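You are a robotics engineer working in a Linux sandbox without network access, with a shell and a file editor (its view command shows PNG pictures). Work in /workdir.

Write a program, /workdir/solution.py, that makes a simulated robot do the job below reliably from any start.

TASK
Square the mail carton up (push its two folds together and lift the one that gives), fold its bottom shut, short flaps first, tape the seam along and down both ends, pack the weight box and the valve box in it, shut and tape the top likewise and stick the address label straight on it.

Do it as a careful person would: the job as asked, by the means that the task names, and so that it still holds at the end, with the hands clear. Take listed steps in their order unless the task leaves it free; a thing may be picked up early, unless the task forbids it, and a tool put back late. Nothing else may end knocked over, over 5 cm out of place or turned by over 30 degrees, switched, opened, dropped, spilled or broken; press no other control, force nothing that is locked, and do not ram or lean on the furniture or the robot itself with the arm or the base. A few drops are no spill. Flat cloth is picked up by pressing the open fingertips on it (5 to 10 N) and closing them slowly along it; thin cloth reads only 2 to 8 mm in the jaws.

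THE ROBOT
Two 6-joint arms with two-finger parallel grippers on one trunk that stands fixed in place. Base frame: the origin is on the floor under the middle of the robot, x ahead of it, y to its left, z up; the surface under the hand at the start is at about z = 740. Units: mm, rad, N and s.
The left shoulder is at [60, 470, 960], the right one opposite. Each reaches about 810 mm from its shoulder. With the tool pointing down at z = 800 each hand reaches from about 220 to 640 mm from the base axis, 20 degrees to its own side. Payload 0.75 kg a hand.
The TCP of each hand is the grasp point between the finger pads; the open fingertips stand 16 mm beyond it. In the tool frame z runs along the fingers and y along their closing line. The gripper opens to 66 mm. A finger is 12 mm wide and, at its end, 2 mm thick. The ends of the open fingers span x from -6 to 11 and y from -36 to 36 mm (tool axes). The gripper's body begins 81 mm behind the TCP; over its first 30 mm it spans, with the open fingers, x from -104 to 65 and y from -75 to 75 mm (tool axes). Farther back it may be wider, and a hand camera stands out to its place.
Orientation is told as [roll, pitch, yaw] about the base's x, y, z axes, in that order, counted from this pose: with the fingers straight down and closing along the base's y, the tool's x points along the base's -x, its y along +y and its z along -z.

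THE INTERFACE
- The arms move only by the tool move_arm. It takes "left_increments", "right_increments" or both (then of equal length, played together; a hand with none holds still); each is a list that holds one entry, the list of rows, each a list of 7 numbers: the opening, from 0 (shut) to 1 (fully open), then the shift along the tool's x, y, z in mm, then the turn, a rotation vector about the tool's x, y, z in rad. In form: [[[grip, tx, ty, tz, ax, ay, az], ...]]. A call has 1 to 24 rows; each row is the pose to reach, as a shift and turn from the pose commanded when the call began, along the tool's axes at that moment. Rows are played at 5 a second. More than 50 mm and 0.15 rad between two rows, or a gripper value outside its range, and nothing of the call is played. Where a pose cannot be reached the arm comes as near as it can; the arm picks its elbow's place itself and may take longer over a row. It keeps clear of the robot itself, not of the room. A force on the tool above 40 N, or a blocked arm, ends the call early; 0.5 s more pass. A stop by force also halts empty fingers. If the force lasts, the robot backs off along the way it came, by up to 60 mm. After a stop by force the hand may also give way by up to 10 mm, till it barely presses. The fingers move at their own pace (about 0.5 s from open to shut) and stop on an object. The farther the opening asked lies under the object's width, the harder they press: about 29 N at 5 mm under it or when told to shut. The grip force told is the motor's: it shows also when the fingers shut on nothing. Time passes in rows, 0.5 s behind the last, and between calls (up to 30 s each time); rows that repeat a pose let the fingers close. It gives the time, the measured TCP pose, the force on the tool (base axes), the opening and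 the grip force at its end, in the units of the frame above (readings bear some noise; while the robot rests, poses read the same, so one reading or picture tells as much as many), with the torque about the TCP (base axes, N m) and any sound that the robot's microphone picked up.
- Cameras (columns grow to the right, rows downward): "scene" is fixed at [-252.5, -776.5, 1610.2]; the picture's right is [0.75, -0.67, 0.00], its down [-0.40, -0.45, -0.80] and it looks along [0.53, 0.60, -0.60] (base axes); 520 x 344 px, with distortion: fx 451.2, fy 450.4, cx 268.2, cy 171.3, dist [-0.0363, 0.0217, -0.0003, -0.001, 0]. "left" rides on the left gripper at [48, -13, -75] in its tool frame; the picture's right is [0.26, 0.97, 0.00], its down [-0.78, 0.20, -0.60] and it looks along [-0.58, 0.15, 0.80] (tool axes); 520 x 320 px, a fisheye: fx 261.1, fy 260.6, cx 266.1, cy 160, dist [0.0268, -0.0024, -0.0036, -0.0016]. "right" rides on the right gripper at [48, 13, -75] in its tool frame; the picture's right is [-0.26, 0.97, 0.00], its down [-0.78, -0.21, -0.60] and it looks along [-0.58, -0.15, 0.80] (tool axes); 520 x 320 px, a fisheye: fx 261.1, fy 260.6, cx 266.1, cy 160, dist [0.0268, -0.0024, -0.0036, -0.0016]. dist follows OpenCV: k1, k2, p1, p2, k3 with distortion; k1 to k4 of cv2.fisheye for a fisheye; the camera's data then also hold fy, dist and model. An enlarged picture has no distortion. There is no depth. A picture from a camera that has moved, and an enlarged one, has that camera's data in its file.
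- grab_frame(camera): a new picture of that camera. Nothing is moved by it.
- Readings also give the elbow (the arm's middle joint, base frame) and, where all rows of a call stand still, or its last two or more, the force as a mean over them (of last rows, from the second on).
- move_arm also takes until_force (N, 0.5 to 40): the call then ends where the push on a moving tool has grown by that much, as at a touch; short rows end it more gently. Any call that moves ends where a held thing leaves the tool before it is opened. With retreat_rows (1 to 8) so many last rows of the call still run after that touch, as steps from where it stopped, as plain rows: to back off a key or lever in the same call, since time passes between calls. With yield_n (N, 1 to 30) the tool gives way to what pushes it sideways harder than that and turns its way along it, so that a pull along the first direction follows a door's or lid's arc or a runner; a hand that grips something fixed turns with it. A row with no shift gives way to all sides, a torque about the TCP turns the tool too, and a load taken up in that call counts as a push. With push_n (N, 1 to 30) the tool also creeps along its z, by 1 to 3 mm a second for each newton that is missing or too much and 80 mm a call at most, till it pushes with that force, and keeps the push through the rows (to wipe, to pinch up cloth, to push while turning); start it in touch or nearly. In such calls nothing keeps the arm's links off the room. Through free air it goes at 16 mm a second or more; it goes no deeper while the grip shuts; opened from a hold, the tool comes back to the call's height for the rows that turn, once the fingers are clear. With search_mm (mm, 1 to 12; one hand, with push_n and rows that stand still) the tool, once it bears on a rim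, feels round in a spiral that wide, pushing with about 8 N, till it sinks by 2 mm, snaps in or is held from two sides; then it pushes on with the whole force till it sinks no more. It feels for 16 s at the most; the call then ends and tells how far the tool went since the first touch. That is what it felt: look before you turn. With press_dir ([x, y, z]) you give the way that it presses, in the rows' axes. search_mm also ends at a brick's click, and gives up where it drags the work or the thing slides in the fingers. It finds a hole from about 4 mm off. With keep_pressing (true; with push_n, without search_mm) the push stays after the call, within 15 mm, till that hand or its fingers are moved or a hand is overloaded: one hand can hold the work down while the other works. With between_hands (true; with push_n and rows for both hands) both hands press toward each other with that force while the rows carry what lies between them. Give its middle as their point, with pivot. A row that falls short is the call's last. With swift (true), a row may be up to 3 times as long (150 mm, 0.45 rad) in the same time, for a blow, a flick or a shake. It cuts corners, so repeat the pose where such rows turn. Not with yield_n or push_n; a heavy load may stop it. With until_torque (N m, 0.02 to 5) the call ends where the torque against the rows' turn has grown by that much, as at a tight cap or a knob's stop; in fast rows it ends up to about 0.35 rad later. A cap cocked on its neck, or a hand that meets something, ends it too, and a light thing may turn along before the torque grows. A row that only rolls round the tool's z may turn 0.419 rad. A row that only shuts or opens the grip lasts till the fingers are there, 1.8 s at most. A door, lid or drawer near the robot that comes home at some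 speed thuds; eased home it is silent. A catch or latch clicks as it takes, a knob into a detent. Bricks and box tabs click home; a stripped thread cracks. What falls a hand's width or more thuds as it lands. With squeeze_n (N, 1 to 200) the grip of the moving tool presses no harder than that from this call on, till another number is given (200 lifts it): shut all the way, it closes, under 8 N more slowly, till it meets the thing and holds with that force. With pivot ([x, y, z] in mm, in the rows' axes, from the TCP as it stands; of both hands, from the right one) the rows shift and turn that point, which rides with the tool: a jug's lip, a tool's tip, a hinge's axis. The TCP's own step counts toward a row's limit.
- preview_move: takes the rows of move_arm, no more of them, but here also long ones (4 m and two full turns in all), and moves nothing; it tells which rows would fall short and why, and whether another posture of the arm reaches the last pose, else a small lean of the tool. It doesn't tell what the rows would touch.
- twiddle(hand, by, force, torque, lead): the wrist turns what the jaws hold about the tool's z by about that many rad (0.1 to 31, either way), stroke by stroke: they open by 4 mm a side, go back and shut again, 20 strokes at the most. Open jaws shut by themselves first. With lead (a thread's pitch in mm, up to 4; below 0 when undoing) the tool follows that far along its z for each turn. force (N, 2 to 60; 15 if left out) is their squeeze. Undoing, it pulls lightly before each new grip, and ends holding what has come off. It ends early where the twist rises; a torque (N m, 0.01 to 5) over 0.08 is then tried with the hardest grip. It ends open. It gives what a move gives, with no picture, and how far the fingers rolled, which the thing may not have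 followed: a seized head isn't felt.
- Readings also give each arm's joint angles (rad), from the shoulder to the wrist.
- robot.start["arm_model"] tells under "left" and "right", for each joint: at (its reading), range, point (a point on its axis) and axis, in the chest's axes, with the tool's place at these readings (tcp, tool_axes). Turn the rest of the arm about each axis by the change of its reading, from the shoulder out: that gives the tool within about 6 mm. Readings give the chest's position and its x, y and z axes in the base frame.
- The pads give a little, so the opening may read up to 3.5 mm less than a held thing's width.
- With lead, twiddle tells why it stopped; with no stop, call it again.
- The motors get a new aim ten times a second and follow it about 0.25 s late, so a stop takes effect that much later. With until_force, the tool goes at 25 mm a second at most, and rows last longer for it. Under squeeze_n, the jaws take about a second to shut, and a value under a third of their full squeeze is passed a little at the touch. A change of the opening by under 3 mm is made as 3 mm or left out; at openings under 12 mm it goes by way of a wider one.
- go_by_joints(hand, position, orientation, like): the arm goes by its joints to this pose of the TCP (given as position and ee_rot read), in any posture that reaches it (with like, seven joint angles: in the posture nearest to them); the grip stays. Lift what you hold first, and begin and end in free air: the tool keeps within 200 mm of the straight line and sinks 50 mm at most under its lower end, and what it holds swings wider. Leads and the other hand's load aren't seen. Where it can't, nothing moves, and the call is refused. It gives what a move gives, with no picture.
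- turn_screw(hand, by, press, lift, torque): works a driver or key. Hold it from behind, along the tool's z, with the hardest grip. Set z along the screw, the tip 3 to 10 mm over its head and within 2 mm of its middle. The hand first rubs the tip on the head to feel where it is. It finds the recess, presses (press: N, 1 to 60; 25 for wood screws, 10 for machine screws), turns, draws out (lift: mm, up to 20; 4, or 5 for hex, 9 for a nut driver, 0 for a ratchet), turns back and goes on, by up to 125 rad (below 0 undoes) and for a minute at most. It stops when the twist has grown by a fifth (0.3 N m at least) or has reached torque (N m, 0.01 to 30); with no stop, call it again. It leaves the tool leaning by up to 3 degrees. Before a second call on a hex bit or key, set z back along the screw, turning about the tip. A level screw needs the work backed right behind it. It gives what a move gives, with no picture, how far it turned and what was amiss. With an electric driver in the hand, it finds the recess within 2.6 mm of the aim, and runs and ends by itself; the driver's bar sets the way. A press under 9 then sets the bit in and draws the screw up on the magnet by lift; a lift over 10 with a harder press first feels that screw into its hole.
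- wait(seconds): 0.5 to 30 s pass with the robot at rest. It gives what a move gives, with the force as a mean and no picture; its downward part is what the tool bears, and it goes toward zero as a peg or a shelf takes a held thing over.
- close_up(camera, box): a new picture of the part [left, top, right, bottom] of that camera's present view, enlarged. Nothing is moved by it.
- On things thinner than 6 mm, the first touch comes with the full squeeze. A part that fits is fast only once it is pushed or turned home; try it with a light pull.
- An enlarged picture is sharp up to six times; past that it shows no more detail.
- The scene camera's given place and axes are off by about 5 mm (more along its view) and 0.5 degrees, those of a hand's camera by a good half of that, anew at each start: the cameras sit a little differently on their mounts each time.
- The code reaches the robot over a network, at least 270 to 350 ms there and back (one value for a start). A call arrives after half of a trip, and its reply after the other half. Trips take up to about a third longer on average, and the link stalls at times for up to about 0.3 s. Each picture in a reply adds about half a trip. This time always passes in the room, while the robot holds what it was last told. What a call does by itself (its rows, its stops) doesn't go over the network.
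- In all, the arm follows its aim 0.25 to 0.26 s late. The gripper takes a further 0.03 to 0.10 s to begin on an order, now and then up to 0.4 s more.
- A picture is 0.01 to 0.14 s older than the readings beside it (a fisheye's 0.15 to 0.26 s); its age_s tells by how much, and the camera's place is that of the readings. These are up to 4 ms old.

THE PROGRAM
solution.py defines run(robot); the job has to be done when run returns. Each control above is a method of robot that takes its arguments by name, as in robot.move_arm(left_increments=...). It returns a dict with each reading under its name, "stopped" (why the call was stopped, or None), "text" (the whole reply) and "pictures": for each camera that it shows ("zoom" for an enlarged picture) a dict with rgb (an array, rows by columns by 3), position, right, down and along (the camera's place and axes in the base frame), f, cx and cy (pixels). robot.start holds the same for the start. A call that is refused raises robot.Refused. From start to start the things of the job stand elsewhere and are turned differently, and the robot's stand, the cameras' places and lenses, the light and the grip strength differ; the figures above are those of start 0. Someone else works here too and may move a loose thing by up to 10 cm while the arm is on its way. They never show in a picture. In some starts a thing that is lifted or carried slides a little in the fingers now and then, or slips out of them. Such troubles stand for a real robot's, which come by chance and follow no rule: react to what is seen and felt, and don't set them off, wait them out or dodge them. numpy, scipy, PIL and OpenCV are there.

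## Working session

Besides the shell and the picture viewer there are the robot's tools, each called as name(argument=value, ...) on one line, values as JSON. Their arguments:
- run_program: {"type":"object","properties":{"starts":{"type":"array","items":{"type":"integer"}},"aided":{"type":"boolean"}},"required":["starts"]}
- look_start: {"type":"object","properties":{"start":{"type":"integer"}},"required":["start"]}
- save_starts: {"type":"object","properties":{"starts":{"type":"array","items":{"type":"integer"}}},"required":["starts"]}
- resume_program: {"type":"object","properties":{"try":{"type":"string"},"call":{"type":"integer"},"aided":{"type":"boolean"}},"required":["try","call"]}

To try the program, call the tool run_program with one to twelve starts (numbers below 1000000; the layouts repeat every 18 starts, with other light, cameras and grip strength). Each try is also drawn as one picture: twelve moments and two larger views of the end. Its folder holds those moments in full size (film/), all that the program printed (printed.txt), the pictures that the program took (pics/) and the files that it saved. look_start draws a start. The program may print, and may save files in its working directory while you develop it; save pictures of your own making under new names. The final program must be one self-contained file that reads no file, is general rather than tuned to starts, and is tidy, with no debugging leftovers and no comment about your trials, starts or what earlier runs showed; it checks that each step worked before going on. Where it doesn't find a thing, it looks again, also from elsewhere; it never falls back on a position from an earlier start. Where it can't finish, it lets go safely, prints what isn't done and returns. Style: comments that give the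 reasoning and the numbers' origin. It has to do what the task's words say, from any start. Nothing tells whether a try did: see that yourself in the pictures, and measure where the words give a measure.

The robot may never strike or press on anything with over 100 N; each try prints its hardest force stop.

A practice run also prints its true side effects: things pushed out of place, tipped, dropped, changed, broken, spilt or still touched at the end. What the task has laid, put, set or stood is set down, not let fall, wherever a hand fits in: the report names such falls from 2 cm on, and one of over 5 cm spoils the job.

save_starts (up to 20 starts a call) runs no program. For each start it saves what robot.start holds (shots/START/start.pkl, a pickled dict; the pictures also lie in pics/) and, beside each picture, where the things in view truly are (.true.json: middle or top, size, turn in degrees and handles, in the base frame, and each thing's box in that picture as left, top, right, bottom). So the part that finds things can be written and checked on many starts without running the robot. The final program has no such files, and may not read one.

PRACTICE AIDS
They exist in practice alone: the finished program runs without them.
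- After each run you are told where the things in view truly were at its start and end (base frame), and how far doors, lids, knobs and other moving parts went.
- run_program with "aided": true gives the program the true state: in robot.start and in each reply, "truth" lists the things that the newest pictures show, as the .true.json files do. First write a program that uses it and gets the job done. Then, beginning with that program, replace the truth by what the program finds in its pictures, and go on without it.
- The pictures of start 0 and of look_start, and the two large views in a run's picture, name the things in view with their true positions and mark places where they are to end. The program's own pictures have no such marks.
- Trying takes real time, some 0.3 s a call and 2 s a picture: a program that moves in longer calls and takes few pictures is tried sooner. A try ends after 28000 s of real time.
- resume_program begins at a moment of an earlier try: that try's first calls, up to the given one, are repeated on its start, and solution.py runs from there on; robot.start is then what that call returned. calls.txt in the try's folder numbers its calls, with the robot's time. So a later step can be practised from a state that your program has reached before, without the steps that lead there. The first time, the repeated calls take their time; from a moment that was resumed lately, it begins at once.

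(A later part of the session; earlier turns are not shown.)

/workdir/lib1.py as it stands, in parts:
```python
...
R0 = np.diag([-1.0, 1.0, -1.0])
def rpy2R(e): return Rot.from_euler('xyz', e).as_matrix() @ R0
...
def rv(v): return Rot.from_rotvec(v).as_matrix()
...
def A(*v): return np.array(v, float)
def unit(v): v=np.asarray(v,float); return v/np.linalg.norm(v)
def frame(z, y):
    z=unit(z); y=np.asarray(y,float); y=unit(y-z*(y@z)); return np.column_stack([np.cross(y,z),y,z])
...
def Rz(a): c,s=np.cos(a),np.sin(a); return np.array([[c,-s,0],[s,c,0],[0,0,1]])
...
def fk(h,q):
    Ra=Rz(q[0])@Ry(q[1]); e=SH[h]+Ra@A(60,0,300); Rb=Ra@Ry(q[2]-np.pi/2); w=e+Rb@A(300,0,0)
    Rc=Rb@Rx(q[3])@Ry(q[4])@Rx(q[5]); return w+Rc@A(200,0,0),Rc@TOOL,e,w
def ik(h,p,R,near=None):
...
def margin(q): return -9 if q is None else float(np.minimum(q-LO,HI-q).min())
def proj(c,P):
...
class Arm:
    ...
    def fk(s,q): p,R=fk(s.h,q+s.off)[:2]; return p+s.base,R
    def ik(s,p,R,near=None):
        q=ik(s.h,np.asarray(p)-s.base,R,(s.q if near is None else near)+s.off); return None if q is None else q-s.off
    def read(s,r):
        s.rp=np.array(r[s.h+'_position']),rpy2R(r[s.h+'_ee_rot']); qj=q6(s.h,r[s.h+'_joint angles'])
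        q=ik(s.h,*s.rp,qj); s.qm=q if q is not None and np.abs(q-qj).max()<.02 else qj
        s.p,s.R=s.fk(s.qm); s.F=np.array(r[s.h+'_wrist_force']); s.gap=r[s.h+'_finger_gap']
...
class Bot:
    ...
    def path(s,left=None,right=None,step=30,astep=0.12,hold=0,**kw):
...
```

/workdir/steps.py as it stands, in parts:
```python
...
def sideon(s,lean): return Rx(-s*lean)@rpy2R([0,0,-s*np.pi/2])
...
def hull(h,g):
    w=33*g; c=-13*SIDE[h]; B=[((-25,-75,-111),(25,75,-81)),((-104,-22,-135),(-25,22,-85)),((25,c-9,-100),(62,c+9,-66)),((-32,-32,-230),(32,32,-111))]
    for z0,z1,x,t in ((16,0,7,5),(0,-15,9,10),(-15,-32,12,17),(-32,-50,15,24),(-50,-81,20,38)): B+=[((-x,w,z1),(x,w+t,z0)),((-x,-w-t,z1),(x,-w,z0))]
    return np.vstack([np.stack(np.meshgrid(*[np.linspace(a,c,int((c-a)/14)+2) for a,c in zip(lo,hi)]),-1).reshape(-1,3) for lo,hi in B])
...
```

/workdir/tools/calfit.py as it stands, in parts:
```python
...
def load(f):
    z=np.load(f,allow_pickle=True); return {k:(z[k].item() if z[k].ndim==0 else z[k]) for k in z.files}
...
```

View /workdir/pics/m.png

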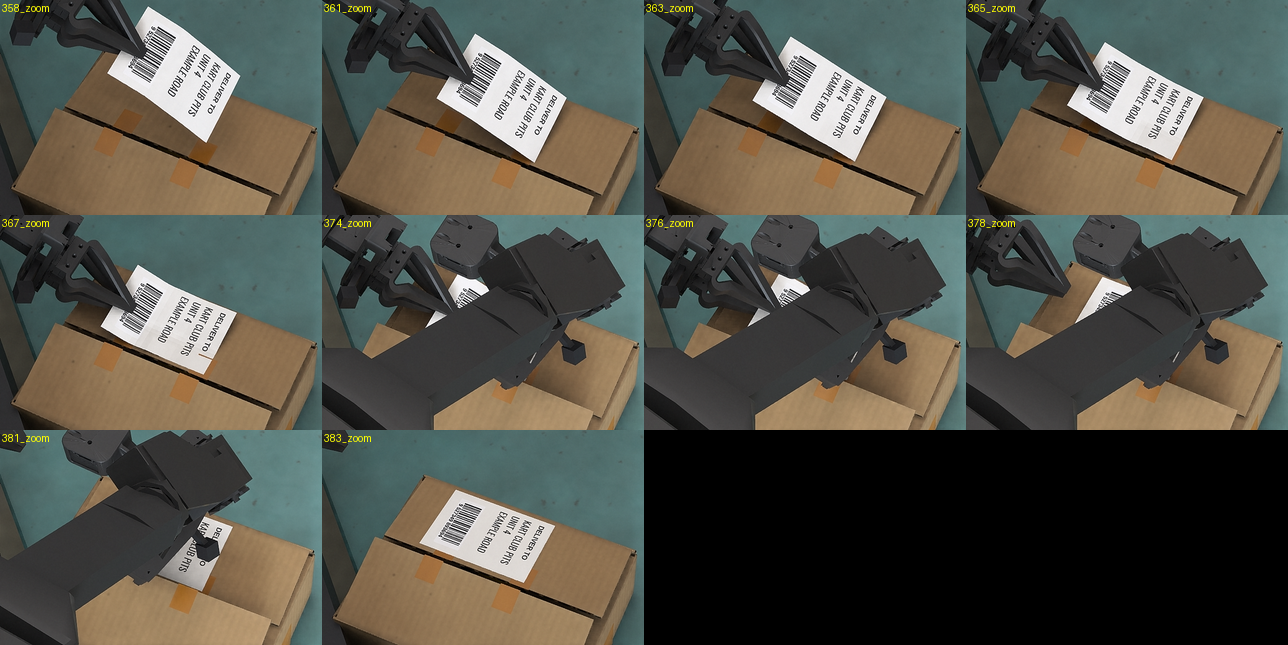

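```bash
cd /workdir
cat tools/calfit.py; echo -----; cat tools/calmodel2.py; echo -----; tail -30 runs/016_start3/solution.py; cat tools/mont.py
```

```text
import sys,numpy as np,cv2,pickle
from scipy.optimize import least_squares
from scipy.ndimage import map_coordinates
sys.path.insert(0,'/workdir')
from lib0 import *
def load(f):
    z=np.load(f,allow_pickle=True); return {k:(z[k].item() if z[k].ndim==0 else z[k]) for k in z.files}
def moved(c,x):
    R=rv(x[3:]); d=dict(c); d['position']=c['position']+x[:3]
    for k in ('right','down','along'): d[k]=R@c[k]
    return d
def segs(g):
    # g: x0,x1,yl,yr
    x0,x1,yl,yr=g
    return [((x0,yl-5,745),(x0,-160,750)),((x0,-170,752),(x0,yr+5,752)),((x1,yl-5,745),(x1,-160,750)),((x1,-170,752),(x1,yr+5,752)),((x0+5,yl,745),(x1-5,yl,745)),((x0+5,yr,752),(x1-5,yr,752))]
def fit(c,g=(254,526,5,-405)):
    im=c['rgb'].astype(float); s=im.sum(2)+1; ch=(im[...,0]-im[...,2])/s   # brown>0.1, teal<-0.1
    teal=((im[...,1]-im[...,0])/s>0.05).astype(float)
    x=np.zeros(6)
    for W in (25,12,5,3):
        cc=moved(c,x); P=[];U=[];N=[]
        for a,b in segs(g):
            L=np.linspace(a,b,20); uv=proj(cc,L); t=proj(cc,L+unit(np.subtract(b,a)))-uv; t/=np.linalg.norm(t,axis=1,keepdims=True); n=t[:,::-1]*[1,-1]
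            o=proj(cc,L+(L-A(390,-200,745))*0.01)-uv; n*=np.sign((o*n).sum(1))[:,None]
            for Lk,u,nk in zip(L,uv,n):
                ts=np.arange(-W-3,W+3.01,.5); pts=u+ts[:,None]*nk
                if pts[:,0].min()<0 or pts[:,0].max()>519 or pts[:,1].min()<0 or pts[:,1].max()>319: continue
                v=map_coordinates(ch,pts[:,::-1].T,order=1); tl=map_coordinates(teal,pts[:,::-1].T,order=1)
                k=[i for i in range(6,len(ts)-6) if v[i]>0.03>=v[i+1] and v[i-6]>0.1 and tl[i+6]>0.5]
                if len(k)!=1: continue
                i=k[0]; tt=ts[i]+.5*(v[i]-0.03)/(v[i]-v[i+1]); P.append(Lk);U.append(u+tt*nk);N.append(nk)
        P,U,N=map(np.array,(P,U,N))
        f=lambda x:np.r_[((proj(moved(c,x),P)-U)*N).sum(1),x[:3]/30,x[3:]/0.2]
        r=least_squares(f,x,loss='soft_l1',f_scale=1.0,x_scale=[1,1,1,.003,.003,.003]); x=r.x
    cov=np.linalg.inv(r.jac.T@r.jac)
    return x,len(P),np.sqrt(np.mean(r.fun[:-6]**2)),np.sqrt(np.diag(cov))*0.5,(P,U,N)
if __name__=='__main__':
  out={}
  for run in ('016_start3','016_start21'):
    for h in ('left','right'):
      print(run,h)
      for n in range(1,15):
        c=load(f'runs/{run}/cal_{h}_{n}.npz'); x,k,e,sd,obs=fit(c)
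        R=c['R']; tcp=x[:3]+(rv(x[3:])-np.eye(3))@(c['p']-c['position'])
        print(n,k,'%.2f'%e,'q',np.round(c['q'],1),'dq',np.sign(c['q']-c['q0']).astype(int),'dTCP',tcp,'rot tool',np.degrees(R.T@x[3:]),'base',np.degrees(x[3:]),'sd',sd[:3].max().round(1))
        out[run,h,n]=(x,obs,{k:v for k,v in c.items() if k!='rgb'})
  pickle.dump(out,open('cal.pkl','wb'))
-----
import sys,numpy as np,pickle
from scipy.optimize import least_squares
sys.path.insert(0,'/workdir'); sys.path.insert(0,'/workdir/tools')
from lib0 import *
from calmodel import out,cam
def cands(P,g):
    # P nominal boundary points -> candidate silhouette points (n,k,3)
    X=P[:,0]-390; Y=P[:,1]+115; o=[]
    side=np.abs(np.abs(X)-136)<1e-6
    zl=np.where(Y>-120,742,742+(-120-Y)/170*6); zu=np.where(Y>-50,752-(Y+50)/170*6,752)
    xl=np.where(side,np.sign(X)*np.where(Y>-120,g[0],g[1]),X); xu=np.where(side,np.sign(X)*np.where(Y>-50,g[1],g[0]),X)
    y=np.where(side,Y,np.where(Y>0,g[2],g[3]))
    for x,z in ((xl,zl-1.75),(xl,zl+1.75),(xu,zu-1.75),(xu,zu+1.75)): o.append(np.column_stack([x+390+g[4],y-115+g[5],z]))
    return np.stack(o,1)
G0=A(136,132,120,-290,0,0)
for name,use in (('off+cam',(1,0,1,0,0,0)),('off+cam+basepos',(1,1,1,0,0,0)),('off+cam+base',(1,2,1,0,0,0)),('off+cam+base+flex',(1,2,1,1,0,0))):
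  sig=np.r_[[.1*use[0]]*6,[.02*(use[1]>1)]*3,[5*(use[1]>0)]*3,[.006*use[2]]*3,[3*use[2]]*3,[.01*use[3]]*6,[.02*use[4]]*6,[.02*use[5]]*6]
  m=sig>0; n=m.sum(); print(name)
  for run in ('016_start3','016_start21'):
    def full(y): x=np.zeros(36); x[m]=y*sig[m]; return x
    def f(y):
        g=G0+y[-6:]*A(2,2,2,2,.3,.3); r=[y]
        for i,h in enumerate(('left','right')):
            x=full(y[i*n:(i+1)*n])
            for k in out:
                if k[:2]!=(run,h): continue
                _,(P,U,N),c=out[k]; P,U,N=P[::2],U[::2],N[::2]; C=cands(P,g)
                uv=proj(cam(h,c,x,use),C.reshape(-1,3)).reshape(len(P),4,2)
                r.append(((uv-U[:,None])*N[:,None]).sum(2).max(1))
        return np.concatenate(r)
    r=least_squares(f,np.zeros(2*n+6),loss='soft_l1',max_nfev=12)
    print(' ',run,'rms %.2f'%np.sqrt(np.mean(r.fun**2)),'geom',G0+r.x[-6:]*A(2,2,2,2,.3,.3))
    for i,h in enumerate(('left','right')):
        x=full(r.x[i*n:(i+1)*n])
        print('   ',h[0],'off',np.degrees(x[:6]),'base',np.degrees(x[6:9]),x[9:12],'cam',np.degrees(x[12:15]),x[15:18],'flex',np.degrees(x[18:24]*10))
        np.save(f'cal_{run[4:]}_{h}_{name}.npy',x)
-----
    import json
    with open('marks.txt','a') as f: f.write(json.dumps({'name':name,'clock':b.last['clock'],'cmd':{h:[b.cmd[h][0].tolist(),b.cmd[h][1].tolist()] for h in b.cmd},'grip':b.grip})+'\n')
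def restore(b):
    for h in b.cmd: b.cmd[h]=(np.array(STATE['cmd'][h][0]),np.array(STATE['cmd'][h][1]))
    b.grip=dict(STATE['grip'])
def sounds(r): return [l for l in r['text'].split('\n') if not l.startswith(('left','right','chest','clock'))]
import json
def run(robot):
    b=Bot(robot); tr=Truth().up(robot.start); rng=np.random.default_rng(int(robot.start['left_position'][0]))
    c=tr.d['mail carton']; Rc=Rz(np.radians(c['yaw']+90)); C=A(*c['centre'][:2],750)+Rc@A(0,-85,0)
    log(json.dumps(c))
    for h,o in (('right','left'),('left','right')):
        s=1 if h=='left' else -1
        jmove(b,o,A(330,-s*450,1000),rpy2R([0,0,0]))
        n=0
        while n<14:
            q0=q6(h,b.last[h+'_joint angles'])
            p=C+A(rng.uniform(-150,60),rng.uniform(-120,120)+s*100,rng.uniform(170,330))
            R=rpy2R([rng.uniform(-.9,.9),rng.uniform(-.9,.6),rng.uniform(-1.5,1.5)])
            sol=ik(h,p,R)
            if sol is None or margin(sol[0])<0.15 or sol[0][4]<0.3 or abs(sol[0][3])>1.7: continue
            cam=p+R@A(48,-13*s,-75); ax=R@A(-.58,.15*s,.8); d=unit(C-cam)
            if d@ax<0.9 or (d@(R@A(-.78,.2*s,-.6)))>0.0: continue
            n+=1
            jmove(b,h,p,R)
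            r=robot.grab_frame(camera=h); pc=r['pictures'][h]
            np.savez(f'cal_{h}_{n}.npz',q=q6(h,b.last[h+'_joint angles']),q0=q0,p=b.pose(h)[0],R=b.pose(h)[1],**{k:v for k,v in pc.items()})
            for k in range(2):
                try: b.go(h,b.cmd[h][0]+rng.normal(0,15,3),step=rng.uniform(4,25))
                except RuntimeError: pass
#!/usr/bin/env python3
"""mont.py out.png cols scale files..."""
import sys
from PIL import Image, ImageDraw
out=sys.argv[1]; cols=int(sys.argv[2]); sc=float(sys.argv[3]); fs=sys.argv[4:]
ims=[Image.open(f).convert('RGB') for f in fs]
ims=[i.resize((int(i.width*sc),int(i.height*sc)),Image.LANCZOS) if sc!=1 else i for i in ims]
w=max(i.width for i in ims); h=max(i.height for i in ims)
rows=(len(ims)+cols-1)//cols
W=Image.new('RGB',(w*cols,h*rows))
d=ImageDraw.Draw(W)
for k,(i,f) in enumerate(zip(ims,fs)):
    W.paste(i,((k%cols)*w,(k//cols)*h))
    d.text(((k%cols)*w+2,(k//cols)*h+2),f.split('/')[-1][:-4],fill=(255,255,0))
W.save(out)
```

View /workdir/pics/scenes0.png

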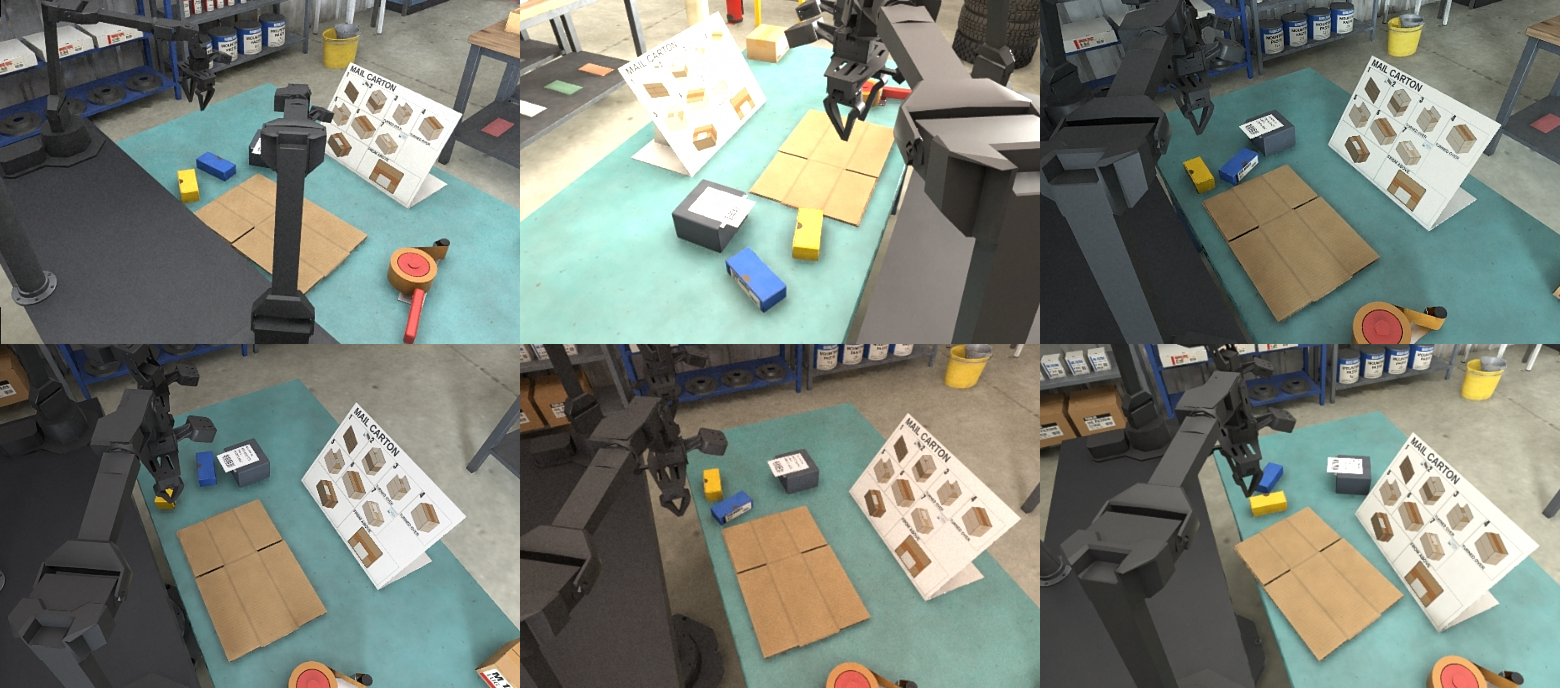

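```bash
cd /workdir && cat > tools/design.py <<'E'
import sys,numpy as np,pickle
sys.path.insert(0,'/workdir')
from lib1 import *
exec(open('/workdir/steps.py').read())
st0=pickle.load(open('/workdir/shots/0/start.pkl','rb')); c=st0['pictures']['left']; print({k:v for k,v in c.items() if k!='rgb'})
rng=np.random.default_rng(1)
LAY=[(390,-115,0),(372,-240,0),(414,18,-19),(447,-146,31),(474,-75,2)]
def outline(l):
    S=Rz(RAD(l[2])); P=[];T=[]
    for a,b in (((-135,120),(135,120)),((135,120),(135,-290)),((135,-290),(-135,-290)),((-135,-290),(-135,120))):
        for t in np.linspace(.05,.95,8): P.append(A(l[0],l[1],746)+S@A(a[0]+(b[0]-a[0])*t,a[1]+(b[1]-a[1])*t,0)); T.append(S@unit(A(b[0]-a[0],b[1]-a[1],0)))
    return A(*P),A(*T)
SIG=np.r_[[.04]*6,[5]*3,[.006]*3,[3]*3]
def cam(h,q,x):
    s=SIDE[h]; p,R=fk(h,q+x[:6])[:2]; M=np.column_stack([unit(A(.26*s,.97,0)),unit(A(-.78,.2*s,-.6)),unit(A(-.58,.15*s,.8))])
    return p+x[6:9]+R@(A(48,-13*s,-75)+x[12:15]),R@rv(x[9:12])@M
def info(h,q,l):
    P,T=outline(l); o,M=cam(h,q,np.zeros(15)); d=(P-o)@M; t=np.arctan2(np.hypot(d[:,0],d[:,1]),d[:,2]); uv=261*t[:,None]*d[:,:2]/np.hypot(d[:,0],d[:,1])[:,None]
    m=(abs(uv[:,0])<250)&(uv[:,1]>-152)&((uv[:,1]<10)|((abs(uv[:,0])>170)&(uv[:,1]<120)))
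    if m.sum()<4: return np.zeros((15,15))
    P,T=P[m],T[m]; ray=d[m]/np.linalg.norm(d[m],axis=1)[:,None]
    def res(x,e=np.zeros(6)):
        o,M=cam(h,q,x); n=np.cross(P-o-e[:3],T)@(rv(e[3:])@M); return 261*(n*ray).sum(1)/np.linalg.norm(n,axis=1)
    J=np.column_stack([res(np.eye(15)[i]*SIG*.01)*100 for i in range(15)]); E=np.column_stack([res(np.zeros(15),np.eye(6)[i]*A(.5,.5,.5,.002,.002,.002)) for i in range(6)])
    return J.T@np.linalg.solve(.5*np.eye(len(J))+E@E.T,J)
K=A(382,-173,876); S=Rz(.59)
for h,s in SIDE.items():
    W=[(A(390,-115+(120 if s>0 else -290),756),sideon(s,.3)),(K+S@A(0,s*60,70),S@sideon(s,.6)),(K+S@A(0,s*140,-20),S@frame(A(0,-s,0),A(1,0,0)))]+([(A(330,-560,770),R0),(A(380,-170,780),R0)] if s<0 else [(A(400,150,775),R0),(A(462,130,818),frame(A(.95,0,-.3),A(0,0,-1)))])
    G=[]
    for p,R in W:
        q=min(ik(h,p,R),key=lambda q:abs(q[3])+.3*abs(q[5])); f=lambda x:fk(h,q+x[:6])[0]+x[6:9]
        G.append(np.column_stack([(f(np.eye(15)[i]*SIG*.01)-p)*100 for i in range(15)]))
    G=np.vstack(G); H=hull(h,1); C=[]
    while len(C)<500:
        p=A(rng.integers(24,50),rng.integers(-12,20) if s>0 else rng.integers(-52,0),rng.integers(90,112))*10; e=A(rng.integers(-9,10),rng.integers(-12,7),rng.integers(-20,21))/10; R=rpy2R(e); q=ik(h,p,R)
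        if q is None or margin(q[0])<.3 or q[0][4]<.45 or abs(q[0][3])>1.5 or abs(q[0][5])>2.2 or q[0][2]<.6: continue
        X=p+H@R.T
        if X[:,2].min()<885 or X[:,0].max()>530 or X[X[:,0]<230,2].min(initial=999)<900: continue
        I=[info(h,q[0],l) for l in LAY]
        if min(np.trace(i) for i in I)>0: C.append((p,e,q[0],np.array(I)))
    cost=lambda I:np.mean([np.trace(G@np.linalg.solve(np.eye(15)+i,G.T)) for i in I])/len(W)
    for N in (5,7):
        sel=list(range(N))
        for it in range(3):
            for k in range(N):
                I=sum(C[j][3] for i,j in enumerate(sel) if i!=k); sel[k]=int(np.argmin([cost(I+c[3]) if j not in sel[:k]+sel[k+1:] else 1e9 for j,c in enumerate(C)]))
        print(h,N,'rms mm %.2f'%np.sqrt(cost(sum(C[j][3] for j in sel))))
    for j in sorted(sel,key=lambda j:C[j][2][5]): print('  ',C[j][0],C[j][1],C[j][2].round(2).tolist())
E
python3 tools/design.py
```

```text
{'position': array([ 334. ,  218.8, 1049.9]), 'right': array([-0.3,  1. ,  0. ]), 'down': array([0.8, 0.2, 0.6]), 'along': array([ 0.6,  0.2, -0.8]), 'f': 261.1, 'cx': 266.1, 'cy': 160.0, 'fy': 260.6, 'dist': array([ 0., -0., -0., -0.]), 'model': 'fisheye', 'age_s': 0.217}
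left 5 rms mm 1.77
left 7 rms mm 1.44
   [ 420. -100.  970.] [-0.7  0.6  1. ] [-0.96, 0.65, 1.15, -0.33, 0.49, -1.96]
   [ 250.   10. 1000.] [ 0.3 -0.2 -0.2] [-1.3, 0.66, 0.83, 0.32, 1.83, -1.08]
   [260. 160. 940.] [ 0.1 -0.6 -0.8] [-1.16, -0.15, 2.29, 0.59, 0.54, -0.83]
   [360. 120. 930.] [-0.8  0.5 -0.1] [-0.51, 0.43, 1.68, -0.98, 1.27, -0.19]
   [ 270. -120.  930.] [ 0.9  0.  -1.9] [-1.46, 0.78, 1.06, 0.94, 1.06, 0.06]
   [320. -10. 930.] [-0.6 -0.5 -1.6] [-0.82, 0.79, 0.95, -0.75, 1.56, 1.01]
   [340.  70. 920.] [-0.3 -0.8 -1. ] [-0.78, 0.22, 2.02, -1.25, 0.48, 1.38]
right 5 rms mm 1.67
right 7 rms mm 1.32
   [ 300. -500. 1030.] [-0.7 -0.3  1.5] [-0.55, -0.79, 2.49, 0.64, 0.98, -2.17]
   [ 260. -190.  970.] [ 0.8  0.6 -1.8] [1.39, -0.2, 2.41, -1.25, 0.89, -1.99]
   [ 300. -220.  960.] [ 0.9 -0.5  1.4] [0.4, 0.35, 1.75, 0.75, 1.72, -1.4]
   [340. -70. 950.] [-0.4  0.4  1.9] [1.18, 0.47, 1.37, -0.57, 1.35, -0.66]
   [ 320. -460.  920.] [ 0.2  0.5 -0.1] [-0.11, 0.12, 2.0, 0.2, 1.52, -0.02]
   [ 330. -440. 1050.] [ 0.8  0.6 -1.2] [-0.52, -0.52, 2.38, 1.01, 1.27, 0.62]
   [ 380. -270.  940.] [-0.6 -0.2 -0.3] [0.78, 0.4, 1.54, -0.43, 1.66, 1.2]
```

```bash
cd /workdir && cat > tools/colours.py <<'E'
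import sys,json,pickle,numpy as np,cv2
sys.path.insert(0,'/workdir')
from lib1 import *
np.set_printoptions(precision=2,suppress=True,linewidth=200)
for s in range(18):
    st=pickle.load(open(f'/workdir/shots/{s}/start.pkl','rb'))
    for cam in ('scene','left'):
        c=st['pictures'][cam]; im=c['rgb'].astype(float); R,G,B=im.transpose(2,0,1); m=(G>1.25*R)&(B>1.15*R)&(G>.85*B)&(G>40)
        if m.sum()<500: continue
        t=np.median(im[m],0); o=f'{s:2d} {cam[0]} teal {t.astype(int)}'
        for th in json.load(open(f'/workdir/shots/{s}/pics/000_{cam}.true.json'))['things']:
            n={'mail carton':'C','weight box':'W','valve box':'V','address label':'L','label feeder':'F'}.get(th['name'])
            if not n: continue
            P=A(*th['centre'][:2],th['foot_top_z'][1] if n!='F' else 775); u,v=proj(c,P)[0].astype(int)
            if 3<u<516 and 3<v<im.shape[0]-4: x=np.percentile(im[v-2:v+3,u-2:u+3].reshape(-1,3),75,0)/t*A(85,145,140); o+=f' {n}{x.astype(int)}'
        print(o)
E
python3 tools/colours.py
```

```text
 0 s teal [138 187 186] C[131 137  98] W[ 48  96 163] V[157 186  66] L[29 38 38] F[30 37 38]
 0 l teal [133 179 174] W[ 56 105 172] L[19 23 21] F[123 155 152]
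 1 s teal [182 234 217] C[119 152 110] W[ 55 105 164] V[119 158  92] L[119 158 164] F[119 158 164]
 1 l teal [180 239 222] C[120 152 116] W[ 55 106 160] V[120 154 129] L[120 154 160] F[120 154 160]
 2 s teal [ 85 124 122] C[143 142  99] W[ 48  97 170] V[174 167  36] L[226 268 255] F[ 81 109 121]
 2 l teal [133 191 196] C[157 161 118] W[ 71 118 180] L[161 193 181] F[162 193 182]
 3 s teal [105 144 143] C[138 140  97] W[ 42  85 147] V[169 170  61] L[191 236 232] F[173 215 212]
 3 l teal [131 188 189] C[155 158 115] W[ 60 102 160] L[165 196 188] F[165 196 188]
 4 s teal [112 145 134] W[ 55 103 171] V[189 190  50] L[193 237 234]
 4 l teal [140 189 183] W[ 55 108 175] V[154 190  86] L[154 195 195]
 5 s teal [135 181 173] C[132 138  98] W[ 51  96 161] V[160 184  72] L[160 204 206] F[110 142 144]
 5 l teal [153 209 201] C[141 153 111] W[ 53 104 167] V[141 176 103] L[141 176 177] F[141 176 177]
 6 s teal [105 153 143] C[133 131  92] W[ 42  80 140] V[162 156  33] L[46 56 51] F[65 84 93]
 6 l teal [111 156 151] C[149 150 106] W[ 51 100 169] L[191 234 233] F[194 237 236]
 7 s teal [115 160 158] C[139 140 100] W[ 53  97 166] V[182 183  49] L[188 231 225] F[ 69  91 100]
 7 l teal [131 176 172] C[150 157 115] W[ 57 110 178] L[165 207 203] F[164 205 201]
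 8 s teal [107 144 141] C[145 148 105] W[ 50 101 172] V[187 192  47] L[40 50 49] F[42 52 52]
 8 l teal [132 178 173] C[142 146 106] W[ 66 109 178] V[163 188  83] L[164 207 206] F[140 173 172]
 9 s teal [144 190 179] C[21 29 27] W[ 51  99 160] V[150 187  89] L[149 193 198] F[150 194 199]
 9 l teal [158 211 198] C[127 138 101] L[133 169 170] F[137 175 179]
10 s teal [ 74 106 104] W[ 45  93 166] V[175 164  29] L[78 97 99] F[68 86 84]
10 l teal [ 92 130 126] W[ 57 110 187] L[213 257 254] F[212 256 253]
11 s teal [129 181 182] C[134 139  99] W[42 53 53] V[168 192  52] L[168 204 196]
11 l teal [126 179 178] C[144 145 106] W[ 54 106 176] V[172 195  73] L[172 206 200]
12 s teal [105 156 156] W[ 49  94 162] V[179 181  52] L[191 235 228] F[191 237 228]
12 l teal [120 165 159] W[ 59 113 183] V[161 195  98] L[157 197 198] F[158 198 200]
13 s teal [103 139 131] C[146 148 104] W[66 80 79] V[174 171  38] L[66 80 80] F[66 80 78]
13 l teal [ 94 130 124] C[160 163 116] L[189 242 245] F[190 242 246]
14 s teal [118 158 150] C[139 141  99] W[ 50  99 168] V[182 190  53] L[183 234 238] F[183 234 238]
14 l teal [152 197 180] C[34 41 35] W[ 55 100 164] L[142 187 197] F[142 187 194]
15 s teal [122 162 150] C[137 141  98] W[ 47  91 154] V[72 74 31] L[177 228 237] F[154 197 203]
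15 l teal [161 212 188] C[134 143 102] W[ 81 123 119] V[ 85 112  99] L[134 174 189] F[134 173 186]
16 s teal [150 198 185] C[133 141 102] W[73 90 87] V[144 186 103] L[144 186 192] F[144 186 192]
16 l teal [149 196 183] C[129 144 107] W[ 58 108 166] V[130 167 125] L[133 171 175] F[126 161 161]
17 s teal [122 167 164] C[143 144 101] W[41 51 52] V[177 194  55] L[177 221 217] F[70 88 91]
17 l teal [121 161 155] C[150 152 108] W[ 56 108 179] V[175 203  88] L[172 217 217] F[172 217 217]
```

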